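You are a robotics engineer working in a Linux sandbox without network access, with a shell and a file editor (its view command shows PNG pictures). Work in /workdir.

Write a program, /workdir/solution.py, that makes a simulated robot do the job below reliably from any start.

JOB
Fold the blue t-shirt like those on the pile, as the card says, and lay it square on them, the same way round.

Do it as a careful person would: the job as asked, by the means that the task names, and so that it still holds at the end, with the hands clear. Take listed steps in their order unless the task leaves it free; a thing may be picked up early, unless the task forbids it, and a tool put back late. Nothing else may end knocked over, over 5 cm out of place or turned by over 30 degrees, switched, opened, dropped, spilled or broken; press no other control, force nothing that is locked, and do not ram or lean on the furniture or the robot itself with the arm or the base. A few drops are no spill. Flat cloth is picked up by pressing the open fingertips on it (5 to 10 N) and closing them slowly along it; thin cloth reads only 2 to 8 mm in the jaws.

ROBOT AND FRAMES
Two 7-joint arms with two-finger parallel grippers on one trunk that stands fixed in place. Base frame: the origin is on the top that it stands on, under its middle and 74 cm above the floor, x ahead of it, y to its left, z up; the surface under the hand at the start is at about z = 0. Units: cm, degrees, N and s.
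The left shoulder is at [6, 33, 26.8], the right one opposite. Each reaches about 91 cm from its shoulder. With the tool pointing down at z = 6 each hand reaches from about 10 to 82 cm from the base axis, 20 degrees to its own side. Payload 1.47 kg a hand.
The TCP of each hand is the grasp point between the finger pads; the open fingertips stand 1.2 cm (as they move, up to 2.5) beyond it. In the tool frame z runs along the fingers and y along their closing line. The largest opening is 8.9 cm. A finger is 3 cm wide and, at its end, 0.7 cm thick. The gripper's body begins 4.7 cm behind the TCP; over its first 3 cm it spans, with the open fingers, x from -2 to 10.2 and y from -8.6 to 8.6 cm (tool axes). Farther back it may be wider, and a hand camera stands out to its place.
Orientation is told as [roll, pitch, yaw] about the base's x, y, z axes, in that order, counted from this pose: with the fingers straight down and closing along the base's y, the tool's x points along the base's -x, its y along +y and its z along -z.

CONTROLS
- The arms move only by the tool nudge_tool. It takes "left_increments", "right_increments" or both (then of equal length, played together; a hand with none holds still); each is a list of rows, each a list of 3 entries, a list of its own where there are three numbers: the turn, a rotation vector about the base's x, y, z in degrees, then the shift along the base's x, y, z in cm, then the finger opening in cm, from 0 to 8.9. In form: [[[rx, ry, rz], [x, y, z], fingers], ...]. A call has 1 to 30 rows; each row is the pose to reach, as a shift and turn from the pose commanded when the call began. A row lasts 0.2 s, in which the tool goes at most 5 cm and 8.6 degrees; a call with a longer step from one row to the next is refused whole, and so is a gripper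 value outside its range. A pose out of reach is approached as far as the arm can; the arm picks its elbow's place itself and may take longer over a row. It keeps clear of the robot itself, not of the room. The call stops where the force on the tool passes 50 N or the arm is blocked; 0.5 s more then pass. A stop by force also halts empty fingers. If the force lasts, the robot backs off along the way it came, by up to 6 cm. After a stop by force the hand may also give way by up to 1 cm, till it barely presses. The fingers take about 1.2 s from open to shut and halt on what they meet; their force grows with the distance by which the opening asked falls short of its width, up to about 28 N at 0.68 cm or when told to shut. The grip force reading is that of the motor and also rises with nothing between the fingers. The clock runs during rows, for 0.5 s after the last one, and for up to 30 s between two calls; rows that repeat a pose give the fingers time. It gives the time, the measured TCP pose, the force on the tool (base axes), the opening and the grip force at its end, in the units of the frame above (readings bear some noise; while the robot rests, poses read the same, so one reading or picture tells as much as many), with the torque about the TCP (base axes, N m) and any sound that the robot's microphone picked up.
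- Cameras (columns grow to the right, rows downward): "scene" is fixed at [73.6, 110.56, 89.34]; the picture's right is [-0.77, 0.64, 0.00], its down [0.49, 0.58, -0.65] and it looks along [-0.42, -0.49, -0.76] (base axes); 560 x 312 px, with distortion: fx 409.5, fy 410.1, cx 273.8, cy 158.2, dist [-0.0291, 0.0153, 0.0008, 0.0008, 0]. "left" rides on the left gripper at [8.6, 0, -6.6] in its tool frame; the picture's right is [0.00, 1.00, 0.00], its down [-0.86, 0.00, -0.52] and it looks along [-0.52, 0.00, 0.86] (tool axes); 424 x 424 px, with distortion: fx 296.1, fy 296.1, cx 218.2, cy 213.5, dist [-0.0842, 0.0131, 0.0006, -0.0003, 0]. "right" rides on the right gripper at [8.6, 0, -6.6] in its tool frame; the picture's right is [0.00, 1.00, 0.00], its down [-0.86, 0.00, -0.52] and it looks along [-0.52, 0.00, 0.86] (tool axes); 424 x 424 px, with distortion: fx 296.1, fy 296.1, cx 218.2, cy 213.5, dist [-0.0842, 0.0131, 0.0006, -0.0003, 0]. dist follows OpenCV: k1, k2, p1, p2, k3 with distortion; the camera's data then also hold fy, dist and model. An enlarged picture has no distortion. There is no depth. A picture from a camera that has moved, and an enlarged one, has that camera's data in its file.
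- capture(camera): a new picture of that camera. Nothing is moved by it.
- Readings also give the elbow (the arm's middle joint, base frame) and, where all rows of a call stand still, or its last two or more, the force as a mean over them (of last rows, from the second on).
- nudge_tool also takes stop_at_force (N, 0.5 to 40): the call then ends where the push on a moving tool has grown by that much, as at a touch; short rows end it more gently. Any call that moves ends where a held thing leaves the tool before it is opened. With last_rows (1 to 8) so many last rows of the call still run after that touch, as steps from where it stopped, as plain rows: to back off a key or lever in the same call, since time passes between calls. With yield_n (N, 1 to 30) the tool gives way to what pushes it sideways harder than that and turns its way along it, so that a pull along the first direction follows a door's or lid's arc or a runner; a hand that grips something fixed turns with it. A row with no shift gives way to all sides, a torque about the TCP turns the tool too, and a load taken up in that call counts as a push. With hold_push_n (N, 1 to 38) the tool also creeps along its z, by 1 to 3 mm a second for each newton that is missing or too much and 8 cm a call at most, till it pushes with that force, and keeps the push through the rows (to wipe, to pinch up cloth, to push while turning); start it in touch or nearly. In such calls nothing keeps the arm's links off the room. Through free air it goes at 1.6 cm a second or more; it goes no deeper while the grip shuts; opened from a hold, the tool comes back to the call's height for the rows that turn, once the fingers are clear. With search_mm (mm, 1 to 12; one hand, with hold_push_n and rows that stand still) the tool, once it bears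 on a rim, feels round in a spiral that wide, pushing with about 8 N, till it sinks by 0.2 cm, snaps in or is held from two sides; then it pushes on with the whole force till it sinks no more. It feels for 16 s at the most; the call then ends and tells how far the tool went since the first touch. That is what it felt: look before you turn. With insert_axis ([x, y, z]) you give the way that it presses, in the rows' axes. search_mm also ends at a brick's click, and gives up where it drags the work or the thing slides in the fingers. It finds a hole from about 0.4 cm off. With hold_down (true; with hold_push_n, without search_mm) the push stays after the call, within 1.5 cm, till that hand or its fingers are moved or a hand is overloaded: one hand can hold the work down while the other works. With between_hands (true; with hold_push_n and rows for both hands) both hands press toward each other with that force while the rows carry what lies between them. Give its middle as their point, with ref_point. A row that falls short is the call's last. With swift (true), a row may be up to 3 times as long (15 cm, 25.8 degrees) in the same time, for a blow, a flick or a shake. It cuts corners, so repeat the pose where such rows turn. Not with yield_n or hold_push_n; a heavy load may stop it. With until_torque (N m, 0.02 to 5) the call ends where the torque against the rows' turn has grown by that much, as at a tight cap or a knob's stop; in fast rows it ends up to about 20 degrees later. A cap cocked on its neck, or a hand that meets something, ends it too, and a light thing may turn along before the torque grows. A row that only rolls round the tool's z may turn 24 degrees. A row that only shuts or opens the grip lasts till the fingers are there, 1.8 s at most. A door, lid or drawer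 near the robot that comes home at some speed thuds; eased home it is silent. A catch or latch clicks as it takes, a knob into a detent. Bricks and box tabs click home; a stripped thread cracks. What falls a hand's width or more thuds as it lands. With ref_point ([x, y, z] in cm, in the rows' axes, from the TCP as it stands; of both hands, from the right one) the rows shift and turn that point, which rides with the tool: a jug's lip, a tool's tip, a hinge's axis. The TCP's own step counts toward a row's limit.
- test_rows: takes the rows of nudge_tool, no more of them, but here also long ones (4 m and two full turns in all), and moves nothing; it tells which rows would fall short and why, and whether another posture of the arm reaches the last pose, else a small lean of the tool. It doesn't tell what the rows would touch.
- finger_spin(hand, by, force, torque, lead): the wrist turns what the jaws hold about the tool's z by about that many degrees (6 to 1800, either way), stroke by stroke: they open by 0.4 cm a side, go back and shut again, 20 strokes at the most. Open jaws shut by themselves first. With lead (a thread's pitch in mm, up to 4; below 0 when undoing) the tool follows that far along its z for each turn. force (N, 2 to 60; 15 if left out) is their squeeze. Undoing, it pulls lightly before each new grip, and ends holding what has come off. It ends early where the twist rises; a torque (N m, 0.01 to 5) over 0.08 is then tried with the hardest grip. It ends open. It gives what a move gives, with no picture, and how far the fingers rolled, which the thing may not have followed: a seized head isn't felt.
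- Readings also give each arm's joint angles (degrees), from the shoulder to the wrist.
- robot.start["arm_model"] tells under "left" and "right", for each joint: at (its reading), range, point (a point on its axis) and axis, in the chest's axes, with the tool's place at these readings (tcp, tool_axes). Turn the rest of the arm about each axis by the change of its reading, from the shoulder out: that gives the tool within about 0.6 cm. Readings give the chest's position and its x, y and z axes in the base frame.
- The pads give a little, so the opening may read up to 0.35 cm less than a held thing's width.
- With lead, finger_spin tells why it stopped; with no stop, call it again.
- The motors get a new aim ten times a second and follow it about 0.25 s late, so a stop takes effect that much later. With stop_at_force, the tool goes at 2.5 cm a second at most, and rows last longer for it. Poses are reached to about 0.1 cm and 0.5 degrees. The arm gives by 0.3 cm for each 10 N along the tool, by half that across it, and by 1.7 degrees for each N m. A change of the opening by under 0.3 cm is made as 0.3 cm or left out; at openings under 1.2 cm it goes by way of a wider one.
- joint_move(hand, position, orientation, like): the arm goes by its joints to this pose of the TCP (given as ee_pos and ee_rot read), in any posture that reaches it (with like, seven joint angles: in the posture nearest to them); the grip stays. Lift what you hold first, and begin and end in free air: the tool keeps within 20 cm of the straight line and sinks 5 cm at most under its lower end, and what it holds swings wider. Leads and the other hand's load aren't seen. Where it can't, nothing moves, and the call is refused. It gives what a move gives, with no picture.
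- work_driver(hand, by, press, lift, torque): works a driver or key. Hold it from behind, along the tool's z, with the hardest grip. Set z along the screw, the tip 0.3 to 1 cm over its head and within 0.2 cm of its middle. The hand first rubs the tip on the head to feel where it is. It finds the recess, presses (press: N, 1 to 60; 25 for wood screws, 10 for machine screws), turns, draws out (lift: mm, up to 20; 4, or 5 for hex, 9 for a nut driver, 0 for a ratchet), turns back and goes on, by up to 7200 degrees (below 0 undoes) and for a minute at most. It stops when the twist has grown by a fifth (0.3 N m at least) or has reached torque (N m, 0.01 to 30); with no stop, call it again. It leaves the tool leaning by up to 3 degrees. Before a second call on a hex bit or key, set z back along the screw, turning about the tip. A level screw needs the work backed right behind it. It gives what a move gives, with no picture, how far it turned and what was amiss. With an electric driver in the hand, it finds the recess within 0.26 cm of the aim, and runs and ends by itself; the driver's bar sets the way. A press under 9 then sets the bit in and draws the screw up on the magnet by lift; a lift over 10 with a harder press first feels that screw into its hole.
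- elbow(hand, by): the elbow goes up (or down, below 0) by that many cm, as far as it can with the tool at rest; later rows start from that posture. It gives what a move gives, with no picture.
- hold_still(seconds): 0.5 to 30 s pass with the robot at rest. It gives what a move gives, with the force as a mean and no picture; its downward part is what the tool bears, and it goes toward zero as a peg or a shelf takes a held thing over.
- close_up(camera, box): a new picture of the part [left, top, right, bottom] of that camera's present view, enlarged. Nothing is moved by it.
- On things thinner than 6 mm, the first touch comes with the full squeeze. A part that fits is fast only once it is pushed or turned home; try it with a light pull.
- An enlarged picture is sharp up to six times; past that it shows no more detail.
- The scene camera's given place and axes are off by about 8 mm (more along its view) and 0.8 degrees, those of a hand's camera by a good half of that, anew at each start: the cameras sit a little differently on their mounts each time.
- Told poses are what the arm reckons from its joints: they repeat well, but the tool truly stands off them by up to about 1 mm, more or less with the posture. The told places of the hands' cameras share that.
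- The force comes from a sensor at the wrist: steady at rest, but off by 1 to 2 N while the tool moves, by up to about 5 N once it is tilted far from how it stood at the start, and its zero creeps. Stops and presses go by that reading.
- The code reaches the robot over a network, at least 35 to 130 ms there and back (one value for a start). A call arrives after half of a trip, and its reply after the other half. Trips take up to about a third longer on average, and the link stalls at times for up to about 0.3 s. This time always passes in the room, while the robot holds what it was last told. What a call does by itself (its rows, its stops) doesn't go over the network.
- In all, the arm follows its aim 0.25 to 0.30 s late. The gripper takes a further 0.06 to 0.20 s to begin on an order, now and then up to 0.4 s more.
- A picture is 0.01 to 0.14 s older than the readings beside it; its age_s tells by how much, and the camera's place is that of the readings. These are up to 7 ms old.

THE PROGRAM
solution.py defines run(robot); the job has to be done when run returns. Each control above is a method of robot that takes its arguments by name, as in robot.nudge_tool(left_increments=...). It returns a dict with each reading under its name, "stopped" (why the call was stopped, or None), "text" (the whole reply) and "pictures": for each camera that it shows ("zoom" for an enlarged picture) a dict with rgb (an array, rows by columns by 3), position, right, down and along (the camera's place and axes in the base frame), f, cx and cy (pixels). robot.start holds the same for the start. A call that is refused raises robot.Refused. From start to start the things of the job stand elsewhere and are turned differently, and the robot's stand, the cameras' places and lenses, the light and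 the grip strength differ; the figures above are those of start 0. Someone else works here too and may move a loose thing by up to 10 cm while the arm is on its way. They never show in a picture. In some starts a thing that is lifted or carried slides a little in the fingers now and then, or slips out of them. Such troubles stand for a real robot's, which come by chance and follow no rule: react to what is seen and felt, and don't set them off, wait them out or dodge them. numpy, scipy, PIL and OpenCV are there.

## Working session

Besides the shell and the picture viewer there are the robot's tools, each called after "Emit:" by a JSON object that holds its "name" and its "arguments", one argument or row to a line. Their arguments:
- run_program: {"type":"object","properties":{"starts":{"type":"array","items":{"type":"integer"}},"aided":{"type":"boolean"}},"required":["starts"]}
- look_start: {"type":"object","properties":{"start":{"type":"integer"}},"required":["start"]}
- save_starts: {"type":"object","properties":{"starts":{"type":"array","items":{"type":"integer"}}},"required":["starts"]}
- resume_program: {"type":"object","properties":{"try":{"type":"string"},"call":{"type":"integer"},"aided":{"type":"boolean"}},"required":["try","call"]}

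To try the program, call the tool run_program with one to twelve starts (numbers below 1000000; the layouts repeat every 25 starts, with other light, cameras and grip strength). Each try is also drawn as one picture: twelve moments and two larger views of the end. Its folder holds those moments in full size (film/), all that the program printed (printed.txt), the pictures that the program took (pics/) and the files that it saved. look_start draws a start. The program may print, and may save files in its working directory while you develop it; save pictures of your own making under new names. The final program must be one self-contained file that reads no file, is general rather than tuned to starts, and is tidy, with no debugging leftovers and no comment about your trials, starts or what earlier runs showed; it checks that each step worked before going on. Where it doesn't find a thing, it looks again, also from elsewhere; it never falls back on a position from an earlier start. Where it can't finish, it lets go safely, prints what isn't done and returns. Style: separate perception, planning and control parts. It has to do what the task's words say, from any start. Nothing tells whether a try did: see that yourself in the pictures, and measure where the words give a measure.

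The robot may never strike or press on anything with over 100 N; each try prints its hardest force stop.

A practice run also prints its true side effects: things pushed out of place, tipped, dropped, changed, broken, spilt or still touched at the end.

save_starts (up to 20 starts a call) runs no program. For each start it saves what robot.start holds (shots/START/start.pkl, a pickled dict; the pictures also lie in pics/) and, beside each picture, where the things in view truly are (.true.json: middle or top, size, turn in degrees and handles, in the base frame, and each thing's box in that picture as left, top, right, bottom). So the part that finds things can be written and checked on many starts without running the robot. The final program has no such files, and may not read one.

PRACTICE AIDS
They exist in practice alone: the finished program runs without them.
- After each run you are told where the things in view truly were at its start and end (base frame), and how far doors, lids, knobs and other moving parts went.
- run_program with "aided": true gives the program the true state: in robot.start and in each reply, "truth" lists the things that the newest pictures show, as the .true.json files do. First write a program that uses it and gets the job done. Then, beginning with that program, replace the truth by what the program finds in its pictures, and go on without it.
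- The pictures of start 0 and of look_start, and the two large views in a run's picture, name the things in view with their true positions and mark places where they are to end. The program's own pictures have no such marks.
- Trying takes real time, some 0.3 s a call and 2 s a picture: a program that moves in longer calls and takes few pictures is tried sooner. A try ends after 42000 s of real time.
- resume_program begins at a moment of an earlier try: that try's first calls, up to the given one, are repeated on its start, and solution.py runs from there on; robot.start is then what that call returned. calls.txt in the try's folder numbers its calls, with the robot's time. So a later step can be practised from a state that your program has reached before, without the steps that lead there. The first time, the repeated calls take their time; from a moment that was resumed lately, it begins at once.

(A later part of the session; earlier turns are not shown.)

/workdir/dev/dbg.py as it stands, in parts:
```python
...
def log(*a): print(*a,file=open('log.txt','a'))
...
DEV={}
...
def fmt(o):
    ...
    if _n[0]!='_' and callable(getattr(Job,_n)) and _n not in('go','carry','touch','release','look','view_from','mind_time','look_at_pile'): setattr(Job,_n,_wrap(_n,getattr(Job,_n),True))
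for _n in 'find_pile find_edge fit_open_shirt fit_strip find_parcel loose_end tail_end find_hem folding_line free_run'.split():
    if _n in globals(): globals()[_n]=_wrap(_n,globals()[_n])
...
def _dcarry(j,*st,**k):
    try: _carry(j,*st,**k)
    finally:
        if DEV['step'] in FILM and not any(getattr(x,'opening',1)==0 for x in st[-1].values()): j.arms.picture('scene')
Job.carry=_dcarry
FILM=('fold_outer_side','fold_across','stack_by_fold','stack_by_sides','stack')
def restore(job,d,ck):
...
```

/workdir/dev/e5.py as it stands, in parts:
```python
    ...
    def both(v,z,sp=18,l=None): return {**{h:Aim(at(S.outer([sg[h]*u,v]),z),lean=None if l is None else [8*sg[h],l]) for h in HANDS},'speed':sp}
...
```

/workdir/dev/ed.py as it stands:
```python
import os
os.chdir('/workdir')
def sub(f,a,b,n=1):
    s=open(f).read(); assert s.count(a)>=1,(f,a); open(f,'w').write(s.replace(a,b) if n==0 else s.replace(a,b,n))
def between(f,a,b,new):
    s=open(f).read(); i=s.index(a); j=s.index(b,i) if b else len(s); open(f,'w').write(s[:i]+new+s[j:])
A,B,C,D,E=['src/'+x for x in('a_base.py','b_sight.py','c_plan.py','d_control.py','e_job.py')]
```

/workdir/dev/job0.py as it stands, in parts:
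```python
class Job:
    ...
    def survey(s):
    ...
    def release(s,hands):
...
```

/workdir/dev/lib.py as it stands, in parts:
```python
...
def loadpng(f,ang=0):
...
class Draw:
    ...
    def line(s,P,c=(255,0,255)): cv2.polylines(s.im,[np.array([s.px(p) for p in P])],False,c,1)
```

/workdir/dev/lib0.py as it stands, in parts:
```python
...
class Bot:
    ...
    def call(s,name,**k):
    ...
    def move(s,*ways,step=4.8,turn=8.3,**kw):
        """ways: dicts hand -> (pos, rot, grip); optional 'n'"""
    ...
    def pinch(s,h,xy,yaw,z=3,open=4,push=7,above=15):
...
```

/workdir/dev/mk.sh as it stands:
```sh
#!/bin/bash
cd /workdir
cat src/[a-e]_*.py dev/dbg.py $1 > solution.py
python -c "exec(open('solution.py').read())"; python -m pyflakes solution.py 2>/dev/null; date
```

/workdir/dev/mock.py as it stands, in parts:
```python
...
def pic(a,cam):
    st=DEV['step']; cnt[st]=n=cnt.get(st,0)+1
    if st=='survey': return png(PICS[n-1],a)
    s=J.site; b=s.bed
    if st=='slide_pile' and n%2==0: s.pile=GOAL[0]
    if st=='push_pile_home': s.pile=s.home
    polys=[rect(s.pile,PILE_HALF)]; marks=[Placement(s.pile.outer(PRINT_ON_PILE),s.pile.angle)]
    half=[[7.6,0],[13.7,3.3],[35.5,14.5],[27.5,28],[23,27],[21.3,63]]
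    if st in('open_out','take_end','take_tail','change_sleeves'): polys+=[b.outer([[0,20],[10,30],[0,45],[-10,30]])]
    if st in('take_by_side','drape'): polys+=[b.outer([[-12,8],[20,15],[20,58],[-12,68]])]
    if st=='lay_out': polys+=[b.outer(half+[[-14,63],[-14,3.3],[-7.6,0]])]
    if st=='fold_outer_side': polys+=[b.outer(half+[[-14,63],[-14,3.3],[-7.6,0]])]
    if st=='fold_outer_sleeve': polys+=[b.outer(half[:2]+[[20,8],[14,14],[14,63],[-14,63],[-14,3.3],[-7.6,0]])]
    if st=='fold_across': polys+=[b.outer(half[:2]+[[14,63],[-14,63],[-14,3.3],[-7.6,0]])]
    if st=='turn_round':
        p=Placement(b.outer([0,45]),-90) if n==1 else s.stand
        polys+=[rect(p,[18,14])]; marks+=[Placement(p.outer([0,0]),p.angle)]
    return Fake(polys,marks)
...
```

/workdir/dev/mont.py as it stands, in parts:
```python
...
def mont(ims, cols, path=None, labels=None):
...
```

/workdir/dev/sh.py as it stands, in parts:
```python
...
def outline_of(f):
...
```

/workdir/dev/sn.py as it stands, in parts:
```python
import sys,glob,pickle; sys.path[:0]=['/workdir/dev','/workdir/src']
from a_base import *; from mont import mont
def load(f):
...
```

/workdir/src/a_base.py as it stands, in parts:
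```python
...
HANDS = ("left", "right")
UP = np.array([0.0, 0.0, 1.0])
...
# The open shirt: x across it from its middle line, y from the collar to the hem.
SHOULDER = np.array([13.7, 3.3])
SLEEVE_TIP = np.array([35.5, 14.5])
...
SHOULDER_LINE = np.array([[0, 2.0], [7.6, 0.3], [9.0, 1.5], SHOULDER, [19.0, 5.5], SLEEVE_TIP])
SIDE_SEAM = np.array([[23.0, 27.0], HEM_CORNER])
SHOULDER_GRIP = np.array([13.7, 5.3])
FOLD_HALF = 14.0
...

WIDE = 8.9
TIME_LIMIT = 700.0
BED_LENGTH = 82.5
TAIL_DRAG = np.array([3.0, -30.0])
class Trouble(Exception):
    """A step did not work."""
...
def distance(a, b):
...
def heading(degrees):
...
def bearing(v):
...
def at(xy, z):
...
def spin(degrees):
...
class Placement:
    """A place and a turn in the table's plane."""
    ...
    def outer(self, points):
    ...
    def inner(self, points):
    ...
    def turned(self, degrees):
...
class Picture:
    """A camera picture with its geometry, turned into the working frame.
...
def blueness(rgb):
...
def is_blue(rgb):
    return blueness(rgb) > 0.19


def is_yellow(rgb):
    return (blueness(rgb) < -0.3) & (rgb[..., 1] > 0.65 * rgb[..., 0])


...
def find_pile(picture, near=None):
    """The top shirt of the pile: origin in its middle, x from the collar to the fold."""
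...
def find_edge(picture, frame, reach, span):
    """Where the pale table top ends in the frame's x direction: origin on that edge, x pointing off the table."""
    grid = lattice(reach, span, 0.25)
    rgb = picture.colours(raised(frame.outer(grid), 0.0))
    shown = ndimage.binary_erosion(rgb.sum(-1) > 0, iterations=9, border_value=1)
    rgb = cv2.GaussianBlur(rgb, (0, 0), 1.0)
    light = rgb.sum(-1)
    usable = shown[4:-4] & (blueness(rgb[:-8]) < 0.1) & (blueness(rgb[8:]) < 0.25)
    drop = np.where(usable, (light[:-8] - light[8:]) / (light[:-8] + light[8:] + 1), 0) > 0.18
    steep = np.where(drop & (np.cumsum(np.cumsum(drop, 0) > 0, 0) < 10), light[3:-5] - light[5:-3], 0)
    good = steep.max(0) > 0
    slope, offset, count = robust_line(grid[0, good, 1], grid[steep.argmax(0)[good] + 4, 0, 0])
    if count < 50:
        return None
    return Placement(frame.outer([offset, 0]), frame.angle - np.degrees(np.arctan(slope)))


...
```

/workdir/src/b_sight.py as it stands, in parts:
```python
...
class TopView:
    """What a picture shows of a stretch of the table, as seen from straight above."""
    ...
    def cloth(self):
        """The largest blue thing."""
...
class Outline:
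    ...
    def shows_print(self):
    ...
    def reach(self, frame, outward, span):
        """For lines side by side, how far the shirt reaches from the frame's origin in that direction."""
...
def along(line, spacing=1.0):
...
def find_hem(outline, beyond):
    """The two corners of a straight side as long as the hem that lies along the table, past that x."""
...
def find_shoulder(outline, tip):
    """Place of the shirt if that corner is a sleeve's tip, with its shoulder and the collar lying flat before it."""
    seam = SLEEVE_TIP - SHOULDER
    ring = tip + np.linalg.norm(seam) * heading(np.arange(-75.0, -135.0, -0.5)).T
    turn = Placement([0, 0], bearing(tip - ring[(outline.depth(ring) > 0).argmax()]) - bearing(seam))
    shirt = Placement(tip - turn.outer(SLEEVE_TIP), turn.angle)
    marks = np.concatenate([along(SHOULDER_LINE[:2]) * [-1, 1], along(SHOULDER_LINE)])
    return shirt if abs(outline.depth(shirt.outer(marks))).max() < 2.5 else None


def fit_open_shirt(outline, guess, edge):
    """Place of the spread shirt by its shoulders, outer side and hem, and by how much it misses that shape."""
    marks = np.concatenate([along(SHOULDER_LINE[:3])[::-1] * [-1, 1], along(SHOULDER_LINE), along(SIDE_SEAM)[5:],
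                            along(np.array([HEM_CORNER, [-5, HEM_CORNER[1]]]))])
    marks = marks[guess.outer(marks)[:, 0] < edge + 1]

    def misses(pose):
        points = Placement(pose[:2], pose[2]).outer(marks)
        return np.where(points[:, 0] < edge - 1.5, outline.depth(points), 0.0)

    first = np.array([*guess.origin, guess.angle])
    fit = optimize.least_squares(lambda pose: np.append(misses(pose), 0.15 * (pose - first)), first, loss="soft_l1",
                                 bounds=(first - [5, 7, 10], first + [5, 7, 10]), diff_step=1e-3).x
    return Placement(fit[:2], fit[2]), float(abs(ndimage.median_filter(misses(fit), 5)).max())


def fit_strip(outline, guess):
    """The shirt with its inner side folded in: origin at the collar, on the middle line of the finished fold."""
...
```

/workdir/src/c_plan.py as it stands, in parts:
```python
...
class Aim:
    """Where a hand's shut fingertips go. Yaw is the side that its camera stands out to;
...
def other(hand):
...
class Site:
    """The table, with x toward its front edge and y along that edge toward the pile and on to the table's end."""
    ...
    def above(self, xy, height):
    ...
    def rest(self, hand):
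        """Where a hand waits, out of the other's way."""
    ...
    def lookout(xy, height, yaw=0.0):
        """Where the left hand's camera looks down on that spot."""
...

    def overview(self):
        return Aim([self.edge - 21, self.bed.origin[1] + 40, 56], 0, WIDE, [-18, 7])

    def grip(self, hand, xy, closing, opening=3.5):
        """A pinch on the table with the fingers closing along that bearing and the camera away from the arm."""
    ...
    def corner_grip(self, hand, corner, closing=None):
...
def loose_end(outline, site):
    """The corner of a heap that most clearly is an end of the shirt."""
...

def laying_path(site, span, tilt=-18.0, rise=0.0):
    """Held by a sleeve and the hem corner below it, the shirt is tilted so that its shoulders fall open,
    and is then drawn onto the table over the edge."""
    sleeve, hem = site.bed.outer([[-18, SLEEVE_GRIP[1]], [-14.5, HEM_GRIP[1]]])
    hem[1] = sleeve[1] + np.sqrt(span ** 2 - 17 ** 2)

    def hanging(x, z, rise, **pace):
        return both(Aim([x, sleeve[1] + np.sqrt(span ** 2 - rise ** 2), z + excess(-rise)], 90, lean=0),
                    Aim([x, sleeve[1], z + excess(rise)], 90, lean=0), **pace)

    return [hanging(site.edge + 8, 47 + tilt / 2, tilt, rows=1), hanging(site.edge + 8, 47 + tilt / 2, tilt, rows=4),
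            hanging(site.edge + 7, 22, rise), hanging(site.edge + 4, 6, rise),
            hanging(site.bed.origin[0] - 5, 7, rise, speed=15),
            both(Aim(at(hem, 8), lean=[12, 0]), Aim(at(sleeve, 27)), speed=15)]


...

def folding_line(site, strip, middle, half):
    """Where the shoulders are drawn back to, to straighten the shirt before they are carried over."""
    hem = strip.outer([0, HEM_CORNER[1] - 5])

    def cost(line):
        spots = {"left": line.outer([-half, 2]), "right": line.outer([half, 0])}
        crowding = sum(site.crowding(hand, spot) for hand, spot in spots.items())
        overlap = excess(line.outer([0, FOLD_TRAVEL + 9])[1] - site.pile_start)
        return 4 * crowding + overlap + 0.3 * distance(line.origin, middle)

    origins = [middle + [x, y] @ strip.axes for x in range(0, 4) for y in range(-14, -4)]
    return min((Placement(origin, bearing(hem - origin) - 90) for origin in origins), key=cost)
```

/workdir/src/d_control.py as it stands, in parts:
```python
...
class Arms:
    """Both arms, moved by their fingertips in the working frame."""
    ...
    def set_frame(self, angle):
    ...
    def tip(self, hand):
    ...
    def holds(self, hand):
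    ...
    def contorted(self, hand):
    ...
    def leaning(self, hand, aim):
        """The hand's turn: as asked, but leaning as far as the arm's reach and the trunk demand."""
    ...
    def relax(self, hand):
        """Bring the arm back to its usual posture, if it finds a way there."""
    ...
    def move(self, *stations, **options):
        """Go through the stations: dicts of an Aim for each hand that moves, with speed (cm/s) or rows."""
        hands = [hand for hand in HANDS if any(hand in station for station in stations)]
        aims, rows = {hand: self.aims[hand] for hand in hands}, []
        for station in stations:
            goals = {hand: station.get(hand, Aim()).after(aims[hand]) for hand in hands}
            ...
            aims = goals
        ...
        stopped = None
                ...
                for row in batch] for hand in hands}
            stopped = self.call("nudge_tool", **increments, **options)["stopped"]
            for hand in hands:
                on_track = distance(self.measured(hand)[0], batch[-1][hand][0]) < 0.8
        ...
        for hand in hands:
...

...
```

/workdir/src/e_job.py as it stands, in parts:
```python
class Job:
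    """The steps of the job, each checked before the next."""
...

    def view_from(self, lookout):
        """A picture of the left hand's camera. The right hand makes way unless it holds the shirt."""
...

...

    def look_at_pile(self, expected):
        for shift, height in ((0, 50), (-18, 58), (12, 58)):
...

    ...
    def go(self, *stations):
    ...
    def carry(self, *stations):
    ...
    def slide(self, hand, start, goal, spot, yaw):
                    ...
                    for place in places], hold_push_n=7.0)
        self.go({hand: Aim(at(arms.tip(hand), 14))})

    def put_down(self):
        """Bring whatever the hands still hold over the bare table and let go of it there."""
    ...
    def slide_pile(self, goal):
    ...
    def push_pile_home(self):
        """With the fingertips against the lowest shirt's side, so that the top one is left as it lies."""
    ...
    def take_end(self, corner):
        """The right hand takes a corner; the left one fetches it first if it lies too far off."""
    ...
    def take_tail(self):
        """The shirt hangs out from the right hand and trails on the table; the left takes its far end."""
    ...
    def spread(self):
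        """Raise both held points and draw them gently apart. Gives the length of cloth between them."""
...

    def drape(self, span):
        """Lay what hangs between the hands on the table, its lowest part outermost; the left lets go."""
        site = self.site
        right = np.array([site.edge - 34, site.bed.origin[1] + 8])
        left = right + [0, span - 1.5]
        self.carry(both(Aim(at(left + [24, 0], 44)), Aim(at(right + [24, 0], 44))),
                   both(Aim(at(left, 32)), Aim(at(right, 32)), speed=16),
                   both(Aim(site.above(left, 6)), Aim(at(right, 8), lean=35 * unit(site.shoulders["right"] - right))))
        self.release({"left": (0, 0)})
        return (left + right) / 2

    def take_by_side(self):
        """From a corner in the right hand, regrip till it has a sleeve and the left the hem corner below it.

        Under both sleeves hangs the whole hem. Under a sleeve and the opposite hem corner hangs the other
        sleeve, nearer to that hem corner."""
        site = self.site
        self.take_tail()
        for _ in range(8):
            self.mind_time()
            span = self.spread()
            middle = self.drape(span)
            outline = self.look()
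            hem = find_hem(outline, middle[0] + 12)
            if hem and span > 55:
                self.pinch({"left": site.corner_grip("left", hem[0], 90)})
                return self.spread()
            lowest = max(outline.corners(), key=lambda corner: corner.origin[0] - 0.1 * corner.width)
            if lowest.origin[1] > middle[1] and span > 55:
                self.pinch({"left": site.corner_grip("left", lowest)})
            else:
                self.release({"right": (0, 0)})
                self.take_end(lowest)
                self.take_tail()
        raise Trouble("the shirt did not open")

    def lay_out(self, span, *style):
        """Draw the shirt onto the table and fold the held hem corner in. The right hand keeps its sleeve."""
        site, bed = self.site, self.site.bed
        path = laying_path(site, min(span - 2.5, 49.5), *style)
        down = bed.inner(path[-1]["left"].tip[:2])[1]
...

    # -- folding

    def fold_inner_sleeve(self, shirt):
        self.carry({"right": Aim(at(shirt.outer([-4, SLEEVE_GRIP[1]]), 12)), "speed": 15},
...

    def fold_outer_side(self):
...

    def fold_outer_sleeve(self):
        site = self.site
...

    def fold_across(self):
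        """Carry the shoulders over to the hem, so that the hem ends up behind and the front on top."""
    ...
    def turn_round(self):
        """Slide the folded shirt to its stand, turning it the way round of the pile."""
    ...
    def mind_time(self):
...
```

```bash
cd /workdir/dev && python - <<'E'
from ed import *
between(A,'SHOULDER =','SIDE_SEAM','''SHOULDER = np.array([13.7, 3.1])
SLEEVE_TIP = np.array([36.7, 15.0])
HEM_CORNER = np.array([22.5, 63.0])
SHOULDER_LINE = np.array([[0, 1.8], [4.0, 1.4], [7.7, 0.0], [10.0, 1.8], SHOULDER, [22.0, 5.9], SLEEVE_TIP])
''')
sub(B,'along(SHOULDER_LINE[:2]) * [-1, 1], along(SHOULDER_LINE)])','along(SHOULDER_LINE[:3]) * [-1, 1], along(SHOULDER_LINE)])')
sub(B,'along(SHOULDER_LINE[:3])[::-1] * [-1, 1]','along(SHOULDER_LINE[:4])[::-1] * [-1, 1]')
sub(C,'''    def overview(self):
        return Aim([self.edge - 21, self.bed.origin[1] + 40, 56], 0, WIDE, [-18, 7])
''','''    def overview(self, hand):
        """Where that hand's camera sees all of the open shirt."""
        if hand == "left":
            return Aim([self.edge - 21, self.bed.origin[1] + 40, 56], 0, WIDE, [-18, 7])
        return Aim([self.edge - 21, self.bed.origin[1] + 22, 52], 0, WIDE, [-18, -14])
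''')
between(C,'def laying_path','def folding_line','''def laying_path(site, span, overreach):
    """Held by a shoulder and the hem, the shirt hangs out before the table and is then drawn onto it over the edge.

    The overreach is how much farther out from the shirt's middle the hem is held."""
    def held(x, z, rise, lean=0.0, **pace):
        y = site.bed.origin[1] + SHOULDER_GRIP[1]
        return both(Aim([x, y + np.sqrt(span ** 2 - rise ** 2), z + rise], 90, lean=[lean, 0]),
                    Aim([x, y, z], 90, lean=0), **pace)

    fold = site.bed.origin[0] - FOLD_HALF
    return [held(site.edge + 8, 50, overreach), held(site.edge + 8, 50, overreach, rows=3),
            held(site.edge + 7, 22, overreach), held(site.edge + 4, 5, overreach),
            held(fold + 8, 4.5, overreach, 8, speed=15), held(fold, 1.8 + overreach / 3, overreach, 14, speed=12)]


def turning_over(strip, spots):
    """Arcs over the outer fold line. Each spot tells where the held point would lie in the open shirt."""
    path = []
    for angle in (50, 90, 130, 180):
        station = {"speed": 15.0, "rows": 3}
        for hand, (across, down) in spots.items():
            flap = (across - FOLD_HALF - 0.7) * heading(angle)
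            station[hand] = Aim(at(strip.outer([FOLD_HALF + flap[0], down]), max(2.2, 0.9 * flap[1] + 0.7)))
        path.append(station)
    return path


''')
sub(D,'''            stopped = self.call("nudge_tool", **increments, **options)["stopped"]
''','''            stopped = self.call("nudge_tool", **increments, **options)["stopped"]
''')
between(E,'    def view_from','    def look_at_pile','''    def view_from(self, lookout, hand="left"):
        """A picture of that hand's camera. The other hand makes way unless it holds the shirt."""
        arms, idle = self.arms, other(hand)
        self.go({hand: lookout} if arms.holds(idle) else {hand: lookout, idle: self.site.rest(idle)})
        for arm in HANDS:
            if arms.contorted(arm) and not arms.holds(arm):
                arms.relax(arm)
        if distance(arms.tip(hand), lookout.tip) > 8:
            raise Trouble(f"the {hand} hand has no room to look")
        return arms.picture(hand)

    def look(self, height=0.5, lookout=None, hand="left"):
        """The shirt's outline on the bare table."""
        site = self.site
        picture = self.view_from(lookout or site.overview(hand), hand)
        return TopView(picture, site.edge, (site.bed.origin[1] - 35, site.pile_start - 1), height).cloth()

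''')
sub(E,'''        self.go({hand: Aim(at(arms.tip(hand), 14))})

    def put_down''','''        lifted = {hand: Aim(at(arms.tip(hand), 14))}
        if arms.move(lifted):
            self.go(lifted)

    def put_down''')
between(E,'    def drape','    # -- folding','''    def drape(self, span):
        """Lay what hangs between the hands on the table, its lowest part outermost. The right lets go and looks."""
        site = self.site
        right = np.array([site.edge - 34, site.bed.origin[1] + 8])
        left = right + [0, span - 1.5]
        self.carry(both(Aim(at(left + [24, 0], 44)), Aim(at(right + [24, 0], 44))),
                   both(Aim(at(left, 32)), Aim(at(right, 32)), speed=16),
                   both(Aim(site.above(left, 5)), Aim(at(right, 3))))
        self.release({"right": (0, -2)})
        return self.look(hand="right")

    def take_by_side(self):
        """From a corner in the right hand, regrip till it has a shoulder and the left the hem below it.

        Under both sleeves hangs the whole hem. Under a sleeve and the opposite hem corner hangs the other
        sleeve, with its shoulder and the collar."""
        site = self.site
        self.take_tail()
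        while True:
            self.mind_time()
            span = self.spread()
            outline = self.drape(span)
            corners = outline.corners()
            lowest = max(corners, key=lambda corner: corner.origin[0] - 0.1 * corner.width)
            hem = find_hem(outline, site.edge - 22) if span > 55 else None
            shirt = find_shoulder(outline, lowest.origin) if span > 55 else None
            if shirt and not hem:
                self.pinch({"right": Aim(at(shirt.outer(SHOULDER_GRIP), 0), shirt.angle + 90, 3.5, 0)})
                return self.spread()
            self.release({"left": (0, 0)})
            if hem:
                sleeve = min(corners, key=lambda corner: corner.origin[1])
                side = Placement(hem[0].origin, bearing(hem[1].origin - hem[0].origin))
                self.pinch(both(site.grip("left", side.outer([38, 1.7]), side.angle), site.corner_grip("right", sleeve)))
            else:
                self.take_end(lowest)
                self.take_tail()

    def lay_out(self, span, overreach):
        """Draw the shirt onto the table; the side that lies beyond the hands comes to lie on top."""
        self.carry(*laying_path(self.site, span, overreach))
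        self.release({hand: (-2.5, 0) for hand in HANDS})
        outline = self.look()
        shirt, miss = fit_open_shirt(outline, self.site.bed, self.site.edge)
        if miss > 4.0:
            raise Trouble("the shirt does not lie open")
        return outline, shirt

    def turn_over(self, outline, shirt):
        """Lift the open shirt by both ends of its outer fold line and lay it out on its other face."""
        inside = Placement(shirt.outer([SHOULDER[0], 30]), shirt.angle)
        ends = {hand: inside.turned(outward).outer([np.median(outline.reach(inside, outward, (-1, 1))[1]) - 1.9, 0])
                for hand, outward in (("left", 90), ("right", -90))}
        self.pinch({hand: self.site.grip(hand, end, shirt.angle) for hand, end in ends.items()})
        self.carry({hand: Aim(at(end - [4, 0], 16)) for hand, end in ends.items()},
                   {hand: Aim(at(end - [4, 0], 44)) for hand, end in ends.items()})
        return self.lay_out(distance(*ends.values()) + 0.7, 0.0)

    def open_out(self):
        """Bring the shirt to lie open, back up, with its inner side and sleeve folded in. Gives its outline."""
        site = self.site
        heap = self.look().points.mean(0)
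        self.take_end(loose_end(self.look(0.5, Site.lookout([site.edge - 22, heap[1]], 44)), site))
        span = self.take_by_side()
        outline, shirt = self.turn_over(*self.lay_out(min(span - 2.0, 57.5), 5.0))
        if outline.shows_print():
            outline, shirt = self.turn_over(outline, shirt)
        if outline.shows_print():
            raise Trouble("the shirt does not lie on its front")
        return outline

''')
between(E,'    def fold_inner_sleeve','    def fold_outer_sleeve','''    def fold_outer_side(self, outline):
        site = self.site
        strip = fit_strip(outline, site.bed)
        hem = min(outline.corners(), key=lambda corner: distance(corner.origin, strip.outer(HEM_CORNER)))
        sleeve = strip.outer([outline.reach(strip, 0, (11, 13))[1].min() - 2, 12])
        grips = {"left": site.grip("left", hem.origin - [1.6, 1.8] @ strip.axes, strip.angle),
                 "right": site.grip("right", sleeve, strip.angle)}
        if distance(hem.origin, strip.outer(HEM_CORNER)) > 7 or strip.inner(grips["right"].tip[:2])[0] < FOLD_HALF + 4:
            raise Trouble("the outer side does not lie open on the table")
        self.pinch(grips)
        drawn = Placement(strip.outer([PINCH_DRAW, 0]), strip.angle)
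        self.carry(*turning_over(drawn, {hand: drawn.inner(grip.tip[:2]) for hand, grip in grips.items()}))
        self.release({hand: -2 * strip.axes[0] for hand in HANDS})

''')
sub(A,'WIDE = 8.9\n','WIDE = 8.9\nPINCH_DRAW = 1.1\n')
E
cd /workdir && cat > dev/f1.py <<'E'
import glob
def which(robot):
    for f in glob.glob('/workdir/shots/*/start.pkl'):
        if distance(pickle.load(open(f,'rb'))['left_ee_pos'],robot.start['left_ee_pos'])<0.05: return int(f.split('/')[-2])
def run(robot):
    j=Job(robot); log(time.ctime()); sid=which(robot)
    try:
        j.survey(); s=j.site; log('site',s.edge,fmt(s.pile),fmt(s.bed)); log('end',s.end,'park',fmt(s.parking),'clear',s.clearing,'load',fmt(s.loading),'stand',fmt(s.stand),'bias',j.arms.camera_bias)
        global TIME_LIMIT; TIME_LIMIT=150
        j.slide_pile(s.parking)
        j.fold_outer_side(j.open_out()); j.fold_outer_sleeve(); j.fold_across(); parcel=j.turn_round()
        j.slide_pile(s.loading)
        (j.stack_by_fold if sid in(19,10,3,0) else j.stack_by_sides)(parcel)
        DEV['step']='check'
        TopView(j.view_from(Site.lookout(s.pile.origin,50)),s.edge,s.pile.origin[1]+np.array([-35,35]),4.5).cloth()
        j.push_pile_home()
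    except Exception: log(traceback.format_exc()[-600:])
    j.arms.picture('scene'); log('END',time.ctime())
E
python - <<'E'
import sys; sys.path.insert(0,'/workdir/dev')
from ed import *
sub('dev/dbg.py',"tail_end find_hem","tail_end find_hem find_shoulder")
sub('dev/dbg.py',"if DEV['step'] in FILM and not any(getattr(x,'opening',1)==0 for x in st[-1].values()): j.arms.picture('scene')","if DEV['step'] in FILM: j.arms.picture('scene')")
sub('dev/dbg.py',"FILM=('fold_outer_side',","FILM=('turn_over','lay_out','fold_outer_side',")
between('dev/mock.py',"    half=[[7.6,0]","    if st=='fold_outer_side'","""    half=SHOULDER_LINE.tolist()+[[27.5,28],[23,27],[21.3,63]]
    if st in('open_out','take_end','take_tail'): polys+=[b.outer([[0,20],[10,30],[0,45],[-10,30]])]
    if st=='drape' and n==1: polys+=[b.outer([[-12,8],[20,15],[20,58],[-12,68]])]
    if st=='drape' and n>1: polys+=[Placement(b.outer([0,22]),49).outer(half[:-1]+[[-10,10],[-7.7,0]])]
    if st=='lay_out':
        polys+=[b.outer(half+[[-14,63],[-14,3.3],[-7.6,0]])]
        if cam!='scene' and n<=2: marks+=[Placement(b.outer([0,18]),90)]
""")
sub('dev/mock.py','half[:2]','half[:5]',0)
E
dev/mk.sh dev/f1.py; for s in 13 23 1; do python dev/mock.py $s; tail -3 /tmp/mock/log.txt; done; cut -c1-200 /tmp/mock/log.txt | sed 's/ q\[[^]]*\]//g; s/F\[[^]]*\]//g' | head -120
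```

```text
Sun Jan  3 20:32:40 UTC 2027
#110 joint real 0 t=303.0 | l [12.7 65.8 50. ] F[0. 0. 0.] o8.9 q[-48, -28, 25, 124, 12, 81, 152] 
>> push_pile_home ()
END Sun Jan  3 20:32:42 2027
#98 nudge real 0 t=319.4 | l [34.7 47.7 50. ] F[0. 0. 0.] o8.9 q[-41, -30, 12, 126, 6, 84, 149] | r [ 36.8 -29.   35. ] F[0. 0. 0.] o8.9 q[27, 18, 13, 81, -4, 80, -139] 
  = find_pile <[34.7 47.7] 4.1 >
END Sun Jan  3 20:32:43 2027
#110 joint real 0 t=303.2 | l [20.7 62.2 50. ] F[0. 0. 0.] o8.9 q[83, -55, -56, 126, -43, 92, -138] 
>> push_pile_home ()
END Sun Jan  3 20:32:45 2027
Sun Jan  3 20:32:44 2027
>> survey ()
#1 joint real 0 t=0.0 | r [ 36. -40.  35.]  o8.88 
#2 joint real 0 t=0.0 | l [37. 40. 58.]  o8.88 
  = find_pile <[58.3 29.1] -40.9 >
#3 nudge real 0 t=3.0 | l [59.7 27.5 56. ]  o8.9 
  = find_pile <[59.2 28.9] -41.2 >
#4 nudge real 0 t=6.8 | l [59.7 27.5 56. ]  o8.9 
  = find_pile <[58.5 29.5] -40.8 >
  = find_pile <[58.5 29.5] -40.8 >
  = find_edge <[74.2 15.9] -44.8 >
  = free_run 37.0
site 41.428677713761616 <[20.7 62.2] 4.1 > <[17.4  6. ] 0.0 >
end 99.16805391562107 park <[21.4 91.5] 0.0 > clear [21.4 43. ] load <[20.7 62.2] 4.1 > stand <[19.4 27.2] 0.0 > bias {'left': array([-0.5, -0.3])}
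>> slide_pile (<[21.4 91.5] 0.0 >)
#5 nudge real 0 t=8.0 | l [20.7 62.2 50. ]  o8.9 | r [ 58.5 -15.2  35. ]  o8.9 
#6 joint real 0 t=8.0 | l [20.7 62.2 50. ]  o8.9 
  = find_pile <[20.7 62.2] 4.0 >
>> slide (left <[20.7 62.2] 4.0 > <[21.4 91.5] 0.0 > (-0.5 -3) 94.0)
#7 nudge real 0 t=12.6 | l [20.4 59.2  6.1]  o8.9 
#8 nudge real 0 t=16.4 | l [20.4 59.2  1.8]  o8.9 touch
#9 nudge real 0 t=20.8 | l [20.9 88.5  1.8]  o8.9 
#10 nudge real 0 t=22.0 | l [20.9 88.5 14. ]  o8.9 
#11 nudge real 0 t=26.2 | l [21.4 91.5 50. ]  o8.9 | r [ 58.5 -15.2  35. ]  o8.9 
#12 joint real 0 t=26.2 | l [21.4 91.5 50. ]  o8.9 
  = find_pile <[21.4 91.5] -0.0 >
>> open_out ()
#13 nudge real 0 t=29.0 | l [20.4 46.  56. ]  o8.9 | r [ 58.5 -15.2  35. ]  o8.9 
#14 joint real 0 t=29.0 | l [20.4 46.  56. ]  o8.9 
#15 nudge real 0 t=30.4 | l [19.4 37.8 44. ]  o8.9 | r [ 58.5 -15.2  35. ]  o8.9 
#16 joint real 0 t=30.4 | l [19.4 37.8 44. ]  o8.9 
  = loose_end <[17.4 50.8] 90.0 82>
>> take_end (<[17.4 50.8] 90.0 82>)
#17 nudge real 0 t=32.8 | l [ 3.  69.6 46. ]  o8.9 
>> pinch (r:Aim([17.4 48.9  0. ] y0))
#18 nudge real 0 t=37.6 | r [17.4 48.9  2.2]  o4.0 
#19 nudge real 0 t=39.8 | r [17.4 48.9 -0.1]  o4.0 touch
#20 nudge real 0 t=40.8 | r [17.4 48.9 -0.2]  o0.3 
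>> take_by_side ()
>> take_tail ()
#21 nudge real 0 t=47.4 | r [21.4 43.  80. ]  o0.3 
#22 nudge real 0 t=51.8 | r [24.4 13.  48. ]  o0.3 
#23 nudge real 0 t=54.0 | l [20.4 46.  56. ]  o8.9 
#24 joint real 0 t=54.0 | l [20.4 46.  56. ]  o8.9 
  = tail_end <[17.4 50.8] 90.0 79>
>> pinch (l:Aim([17.4 48.9  0. ] y0))
#25 nudge real 0 t=57.2 | l [17.4 48.9  2.2]  o4.0 
#26 nudge real 0 t=59.4 | l [17.4 48.9 -0.1]  o4.0 touch
#27 nudge real 0 t=60.4 | l [17.4 48.9 -0.2]  o0.3 
>> spread ()
#28 nudge real 0 t=65.8 | l [44.4 73.  56. ]  o0.3 | r [44.4 17.  56. ]  o0.3 
#29 nudge real 0 t=71.2 | l [44.4 79.5 56. ]  o0.3 | r [44.4 10.5 56. ]  o0.3 touch
  = spread 69.0
>> drape (69.0)
#30 nudge real 0 t=76.2 | l [ 7.4 81.5  8.9]  o0.3 | r [ 7.4 14.   3. ]  o0.3 
#31 nudge real 0 t=78.0 | r [ 7.4 12.  15. ]  o2.5 
#32 nudge real 0 t=82.6 | r [20.4 28.  52. ]  o8.9 
  = find_hem (<[37.2 21.2] -37.4 112> <[37.2 63.8] 34.4 118>)
#33 nudge real 0 t=84.2 | l [ 7.4 81.5 20.9]  o2.5 
>> pinch (l:Aim([35.5 59.2  0. ] y0.0) r:Aim([ 6.8 15.8  0. ] y142))
#34 nudge real 0 t=89.4 | l [35.5 59.3  2.2]  o3.5 | r [ 6.8 15.8  2.2]  o4.0 
#35 nudge real 0 t=91.6 | l [35.5 59.3 -0.1]  o3.5 touch
#36 nudge real 0 t=93.8 | r [ 6.8 15.8 -0.1]  o4.0 touch
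#37 nudge real 0 t=94.8 | l [35.5 59.3 -0.2]  o0.3 | r [ 6.8 15.8 -0.2]  o0.3 
>> spread ()
#38 nudge real 0 t=100.8 | l [44.4 71.  56. ]  o0.3 | r [44.4 19.  56. ]  o0.3 
#39 nudge real 0 t=107.0 | l [44.4 78.  56. ]  o0.3 | r [44.4 12.  56. ]  o0.3 touch
  = spread 66.0
>> drape (66.0)
#40 nudge real 0 t=112.0 | l [ 7.4 78.5  8.9]  o0.3 | r [ 7.4 14.   3. ]  o0.3 
#41 nudge real 0 t=113.8 | r [ 7.4 12.  15. ]  o2.5 
#42 nudge real 0 t=118.4 | r [20.4 28.  52. ]  o8.9 
  = find_shoulder <[17.3 27.7] 49.1 >
>> pinch (r:Aim([22.2 41.5  0. ] y139))
#43 nudge real 0 t=123.6 | r [22.2 41.5  2.2]  o3.5 
#44 nudge real 0 t=125.8 | r [22.2 41.5 -0.1]  o3.5 touch
#45 nudge real 0 t=126.8 | r [22.2 41.5 -0.2]  o0.3 
>> spread ()
#46 nudge real 0 t=130.8 | l [44.4 65.4 56. ]  o0.3 | r [44.4 24.6 56. ]  o0.3 
#47 nudge real 0 t=137.4 | l [44.4 72.3 56. ]  o0.3 | r [44.4 17.7 56. ]  o0.3 touch
  = spread 54.6
  = take_by_side 54.6
>> lay_out (52.6 5.0)
#48 nudge real 0 t=144.0 | l [ 9.4 63.6  9.2]  o0.3 | r [ 9.4 11.3  4.2]  o0.3 
#49 nudge real 0 t=145.2 | l [ 3.4 63.6  8.5]  o0.3 | r [ 3.4 11.3  3.5]  o0.3 
#50 nudge real 0 t=147.0 | l [ 0.9 63.6 20.5]  o2.5 | r [ 0.9 11.3 15.5]  o2.5 
#51 nudge real 0 t=150.8 | l [20.4 46.  56. ]  o8.9 | r [ 58.5 -15.2  35. ]  o8.9 
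#52 joint real 0 t=150.8 | l [20.4 46.  56. ]  o8.9 
  = fit_open_shirt (<[17.4  6. ] 0.0 > 0.5)
  = lay_out ( <[17.4  6. ] 0.0 >)
>> turn_over ( <[17.4  6. ] 0.0 >)
>> pinch (l:Aim([31.1 66.8  0. ] y90) r:Aim([31.1 11.1  0. ] y90))
#53 nudge real 0 t=156.4 | l [31.1 66.9  2.2]  o3.5 | r [31.1 11.2  2.2]  o3.5 
#54 nudge real 0 t=158.6 | l [31.1 66.9 -0.1]  o3.5 touch
#55 nudge real 0 t=160.8 | r [31.1 11.2 -0.1]  o3.5 touch
#56 nudge real 0 t=161.8 | l [31.1 66.9 -0.2]  o0.3 | r [31.1 11.2 -0.2]  o0.3 
#57 nudge real 0 t=164.6 | l [27.1 66.9 44. ]  o0.3 | r [27.1 11.2 44. ]  o0.3 
>> lay_out (56.4 0.0)
#58 nudge real 0 t=171.2 | l [17.1 67.7  4.6]  o0.3 | r [17.1 11.3  4.6]  o0.3 
#59 nudge real 0 t=173.0 | l [ 3.4 67.7  1.8]  o0.3 | r [ 3.4 11.3  1.8]  o0.3 
#60 nudge real 0 t=174.8 | l [ 0.9 67.7 13.8]  o2.5 | r [ 0.9 11.3 13.8]  o2.5 
#61 nudge real 0 t=178.6 | l [20.4 46.  56. ]  o8.9 | r [ 58.5 -15.2  35. ]  o8.9 
#62 joint real 0 t=178.6 | l [20.4 46.  56. ]  o8.9 
  = fit_open_shirt (<[17.4  6. ] 0.0 > 0.5)
  = lay_out ( <[17.4  6. ] 0.0 >)
  = turn_over ( <[17.4  6. ] 0.0 >)
>> fold_outer_side ()
  = fit_strip <[17.7  6.2] 0.0 >
>> pinch (l:Aim([37.1 66.7  0. ] y90) r:Aim([38.6 18.2  0. ] y90))
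#63 nudge real 0 t=182.2 | l [37.1 66.7  2.2]  o3.5 | r [38.6 18.3  2.2]  o3.5 
#64 nudge real 0 t=184.4 | l [37.1 66.7 -0.1]  o3.5 touch
#65 nudge real 0 t=186.6 | r [38.6 18.3 -0.1]  o3.5 touch
#66 nudge real 0 t=187.6 | l [37.1 66.7 -0.2]  o0.3 | r [38.6 18.3 -0.2]  o0.3 
#67 nudge real 0 t=190.6 | l [29.2 66.7  2.2]  o0.3 | r [27.6 18.3  2.2]  o0.3 
#68 nudge real 0 t=192.4 | l [27.2 66.7 14.2]  o2.5 | r [25.6 18.3 14.2]  o2.5 
>> fold_outer_sleeve ()
#69 nudge real 0 t=195.4 | l [20.4 46.  56. ]  o8.9 | r [ 58.5 -15.2  35. ]  o8.9 
#70 joint real 0 t=195.4 | l [20.4 46.  56. ]  o8.9 
  = fit_strip <[17.7  6.2] 0.0 >
>> pinch (r:Aim([35.7 14.3  0. ] y90))
```

```bash
cd /workdir/dev && python - <<'E'
from ed import *
sub(E,'min(span - 2.0, 57.5)','min(span - 0.5, 57.5)')
E
python - <<'E'
from lib import *
import types
for st,ang,edge,by in((13,-45,36.4,8),(1,-45,42,4),(0,0,62,-10),(11,0,52,-10)):
    a=Arms(types.SimpleNamespace(start=pickle.load(open(f'/workdir/shots/{st}/start.pkl','rb')))); a.set_frame(ang)
    for aim in (Aim([edge-21,by+22,52],0,WIDE,[-18,-14]),Aim([edge-21,by+20,50],0,WIDE,[-18,-16])):
        t=a.leaning('right',aim); T=t*Rotation.from_matrix(np.diag([-1,1,-1.]))
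        pos=aim.tip+2.5*t.apply(UP)+T.apply([8.6,0,-6.6]); ax=T.apply([[0,1,0],[-.86,0,-.52],[-.52,0,.86]])
        def g(u,v):
            d=np.array([(u-218)/296,(v-213)/296,1])@ax; return (pos-d*pos[2]/d[2])[:2]-[edge,by]
        print(st,t.apply(UP).round(2).tolist(),'c',g(218,213),'corners',g(0,0),g(424,0),g(0,330),g(424,330))
# edge finding with white balance
for st in (1,13,23):
    for f in sorted(glob.glob(f'/workdir/keep/p{st}/*_left.png'))[1:]:
        p=loadpng(f); pile=find_pile(p); e=pile and find_edge(p,pile,(17,45),(-50,25))
        print(f[-16:],pile and (pile.origin,round(pile.angle,1)),e and (e.origin,round(e.angle,1)))
for s in range(25):
    d=pickle.load(open(f'/workdir/shots/{s}/start.pkl','rb')); o=[]
    for cam in('left','right','scene'):
        p=Picture(d['pictures'][cam],spin(0)); rgb=cv2.GaussianBlur(p.rgb,(0,0),2); b=blueness(rgb); l=rgb.sum(-1)
        o.append(np.histogram(b[l>120],[-1,-.1,-.03,.03,.1,.15,.19,.23,.28,1])[0]*100//(l>120).sum())
    print(s,*o,bool(find_pile(Picture(d['pictures']['scene'],spin(0)))))
E
```

```text
13 [-0.29, -0.28, 0.91] c [-31.8  37.2] corners [15.2 93.5] [7.9 3.5] [-80.  111.4] [-51.7  -7.1]
13 [-0.3, -0.27, 0.91] c [-30.6  33.7] corners [14.2 87.7] [8.1 1.1] [-75.6 102.3] [-49.8  -9.3]
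1 [-0.31, -0.24, 0.92] c [-30.9  34.4] corners [14.4 87.4] [9.  0.4] [-74.5 101.9] [-51.7 -10.2]
1 [-0.3, -0.27, 0.91] c [-30.6  33.7] corners [14.2 87.7] [8.1 1.1] [-75.6 102.3] [-49.8  -9.3]
0 [-0.31, -0.24, 0.92] c [-30.9  34.4] corners [14.4 87.4] [9.  0.4] [-74.5 101.9] [-51.7 -10.2]
0 [-0.3, -0.27, 0.91] c [-30.6  33.7] corners [14.2 87.7] [8.1 1.1] [-75.6 102.3] [-49.8  -9.3]
11 [-0.31, -0.24, 0.92] c [-30.9  34.4] corners [14.4 87.4] [9.  0.4] [-74.5 101.9] [-51.7 -10.2]
11 [-0.3, -0.27, 0.91] c [-30.6  33.7] corners [14.2 87.7] [8.1 1.1] [-75.6 102.3] [-49.8  -9.3]
/p1/004_left.png (array([58.3, 29.1]), -40.9) (array([74.2, 15.3]), -44.9)
/p1/006_left.png (array([59.2, 28.8]), -41.2) (array([75. , 15.1]), -45.1)
/p1/009_left.png (array([58.5, 29.5]), -40.8) (array([74.2, 15.9]), -44.9)
/p1/010_left.png (array([58.5, 29.5]), -40.8) (array([74.2, 15.9]), -44.8)
p13/004_left.png (array([55.9, 38. ]), -39.7) (array([75. , 22.1]), -45.5)
p13/006_left.png (array([55.3, 38.7]), -39.8) (array([74.2, 22.9]), -45.4)
p13/009_left.png (array([55.7, 37.3]), -39.8) (array([74.7, 21.5]), -45.3)
p13/010_left.png (array([55.8, 37.3]), -39.8) (array([74.7, 21.5]), -45.3)
p23/004_left.png (array([34.5, 47.6]), 4.5) (array([56.3, 49.3]), 0.4)
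p23/006_left.png (array([35.1, 48. ]), 4.5) (array([56.8, 49.7]), 0.3)
p23/009_left.png (array([34.3, 47.9]), 4.6) (array([56. , 49.6]), 0.4)
p23/010_left.png (array([34.3, 47.9]), 4.5) (array([56. , 49.7]), 0.4)
0 [ 1 16 12 20  5  6  2  0 33] [ 0  0 70 12  6  4  5  0  0] [ 0 19 20 38  3  0  0  1 14] True
1 [ 0  0 41 12  2  6  1  1 32] [ 0  0 29 33  3  6  1  1 24] [ 3  7 17 51  2  1  0  1 15] False
2 [ 0 34 13 22  7  1  1  0 19] [ 0  0 33 38  3  6  1  0 14] [ 0 17 19 44  1  0  0  0 13] False
3 [ 0  3 42 20  6  3  1  0 22] [ 0  0 32 37  5  3  1  0 17] [ 3 17 25 32  3  1  0  1 13] False
4 [ 0  0 48 15  5  5  1  0 22] [ 0  0 41 25  5  6  2  0 17] [ 0  4 15 59  4  2  0  0 11] True
5 [ 0  0 37 20  4  6  1  1 27] [ 1  0 28 45  3  7  1  0 10] [ 2 22 24 28  3  1  0  1 14] False
6 [ 0  0 40 14  3  6  1  1 30] [ 0  1 26 45  5  5  1  0 11] [ 2  4 24 44  2  2  0  1 16] False
7 [ 0  2 30 23  4  4  1  0 30] [ 0  0 34 35  2  6  2  0 18] [ 1 16 19 46  2  1  0  0 10] True
8 [ 0  0 35 18  4  4  1  0 33] [ 1  7 21 38  6  3  0  0 18] [ 0  6 21 52  1  0  0  0 14] True
9 [ 0  0 33 19  3  6  1  1 33] [ 0 12 11 41  7  1  1  0 22] [ 2 17  9 48  3  1  0  1 15] False
10 [ 0  4 28 23  4  4  2  0 30] [ 1  1 22 48  5  5  1  0 12] [ 0 15 23 40  1  0  0  1 15] True
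11 [ 4 16 22 22  8  2  0  1 21] [ 1  0 39 33  4  7  1  0 10] [ 6 14 58  6  0  0  0  1 10] True
12 [ 0  0 37 22  5  9  1  1 20] [ 1  0 26 37  4  6  1  0 19] [ 2 12 13 52  2  1  0  0 13] False
13 [ 0  0 37 20  6  7  1  1 24] [ 1  0 31 45  5  7  1  1  5] [ 1 21 28 32  1  0  0  0 12] False
14 [ 0  0 41 21  4  6  1  0 22] [ 1  4 19 48  7  3  1  0 13] [ 3 15 19 41  3  1  0  1 13] False
15 [ 4  7 17 31  6  6  2  0 24] [ 0  0 42 27  2  8  3  0 14] [ 0 21 15 43  4  1  0  0 10] True
16 [ 0  5 41 17  6  3  1  0 22] [ 1  7 19 41  7  3  1  1 16] [ 2 16 21 37  3  0  0  1 15] True
17 [ 0  0 41 22  3  6  2  1 20] [ 0  0 29 38  5  7  1  1 12] [ 2 17 14 46  2  1  0  0 14] True
18 [ 0  0 47 18  5  4  1  1 21] [ 0  0 40 29  2  7  2  0 15] [ 1 14  9 55  2  0  0  1 14] True
19 [ 0  0 54 10  2  6  1  1 22] [ 0  0 38 30  3  6  1  0 17] [ 3 19 10 47  3  1  0  1 12] False
20 [ 0  0 47 11  3  5  1  1 27] [ 0  0 31 33  3  6  1  1 20] [ 0  9 19 53  2  0  0  0 13] False
21 [ 0  0 41 17  3  6  1  1 28] [ 0  0 38 34  1  7  1  1 14] [ 0 20  8 49  2  1  0  0 14] True
22 [ 0  0 49 10  3  4  1  0 28] [ 0  1 26 36  4  4  1  1 23] [ 1  4 21 50  2  2  0  1 16] False
23 [ 2 17  7 23  8  3  2  0 34] [ 1  0 38 38  2  9  4  0  4] [ 2 22 20 32  4  0  0  1 15] True
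24 [ 1 25  5 25 12  2  0  0 26] [ 0  0 21 55  2  5  1  0 12] [ 1 11 13 56  4  1  0  0  9] True
```

```bash
cd /workdir/dev && python - <<'E'
from ed import *
sub(A,'blueness(rgb) > 0.19','blueness(rgb) > 0.23')
sub(A,'(blueness(rgb[:-8]) < 0.1) & (blueness(rgb[8:]) < 0.25)','(blueness(rgb[:-8]) < 0.14) & (blueness(rgb[8:]) < 0.28)')
sub(A,'(blueness(rgb) < -0.3)','(blueness(rgb) < -0.25)')
E
python - <<'E'
from sh import *
ims=[];names=[]
for f in sorted(glob.glob('/workdir/runs/019_start3/top*npz'))+sorted(glob.glob('/workdir/runs/01[79]*/top*take_tail.npz'))[:8]:
    o,P=outline_of(f); y=o.view.xy[0,0,1]; D=Draw(o.view,(y+21,y+111),1,1.1); D.outline(o); ims.append(D.im); names.append(f[14:-4])
    b=blueness(cv2.GaussianBlur(o.view.rgb,(0,0),1)); print(f[14:],np.percentile(b[o.depths>1],[1,50]).round(2).tolist(),np.percentile(b[(o.depths<-1)&(o.depths>-4)],[50,99]).round(2).tolist())
mont(ims,5,'/workdir/v/a.png',names)
E
python sh.py '017_*' '019_*' | grep "True False" >/tmp/x; cat /tmp/x; cd ..; dev/mk.sh dev/f1.py
```

```text
019_start3/top_020_open_out.npz [0.28, 0.4] [-0.0, 0.01]
019_start3/top_022_open_out.npz [0.28, 0.41] [-0.0, 0.01]
019_start3/top_030_take_tail.npz [0.27, 0.33] [0.0, 0.04]
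019_start3/top_040_drape.npz [0.31, 0.39] [-0.01, 0.05]
019_start3/top_049_take_tail.npz [0.26, 0.34] [-0.0, 0.02]
019_start3/top_058_drape.npz [0.32, 0.4] [-0.01, 0.03]
019_start3/top_068_drape.npz [0.3, 0.4] [-0.01, 0.01]
017_start0/top_030_take_tail.npz [0.29, 0.39] [0.0, 0.01]
017_start1/top_029_take_tail.npz [0.28, 0.39] [-0.0, 0.0]
017_start10/top_029_take_tail.npz [0.28, 0.37] [0.0, 0.02]
017_start13/top_029_take_tail.npz [0.29, 0.37] [0.0, 0.03]
017_start13/top_054_take_tail.npz [0.29, 0.37] [0.0, 0.03]
017_start19/top_028_take_tail.npz [0.3, 0.38] [-0.0, 0.02]
017_start23/top_028_take_tail.npz [0.28, 0.37] [-0.0, 0.01]
019_start10/top_032_take_tail.npz [0.29, 0.38] [-0.0, 0.01]
017_start0/top_039_drape.npz 49 116 -1.1 0.8 neck [-0.1  1.9] tB [35.5 13.2] True False
017_start1/top_038_drape.npz 49 115 -0.6 1.0 neck [-0.6  1.5] tB [35.3 12.6] True False
019_start10/top_041_drape.npz 47 108 -0.7 0.6 neck [-0.9  1.7] tB [34.9 13.3] True False
019_start13/top_041_drape.npz 49 117 -0.4 1.1 neck [-0.4  1. ] tB [35.  13.2] True False
019_start23/top_038_drape.npz 49 114 -0.3 0.6 neck [0.7 1. ] tB [35.9 13.7] True False
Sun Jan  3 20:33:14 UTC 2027
```

```bash
cd /workdir && sed -i 's/blueness(rgb) > 0.23/blueness(rgb) > 0.215/' src/a_base.py && dev/mk.sh dev/f1.py
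```

```text
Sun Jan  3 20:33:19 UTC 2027
```

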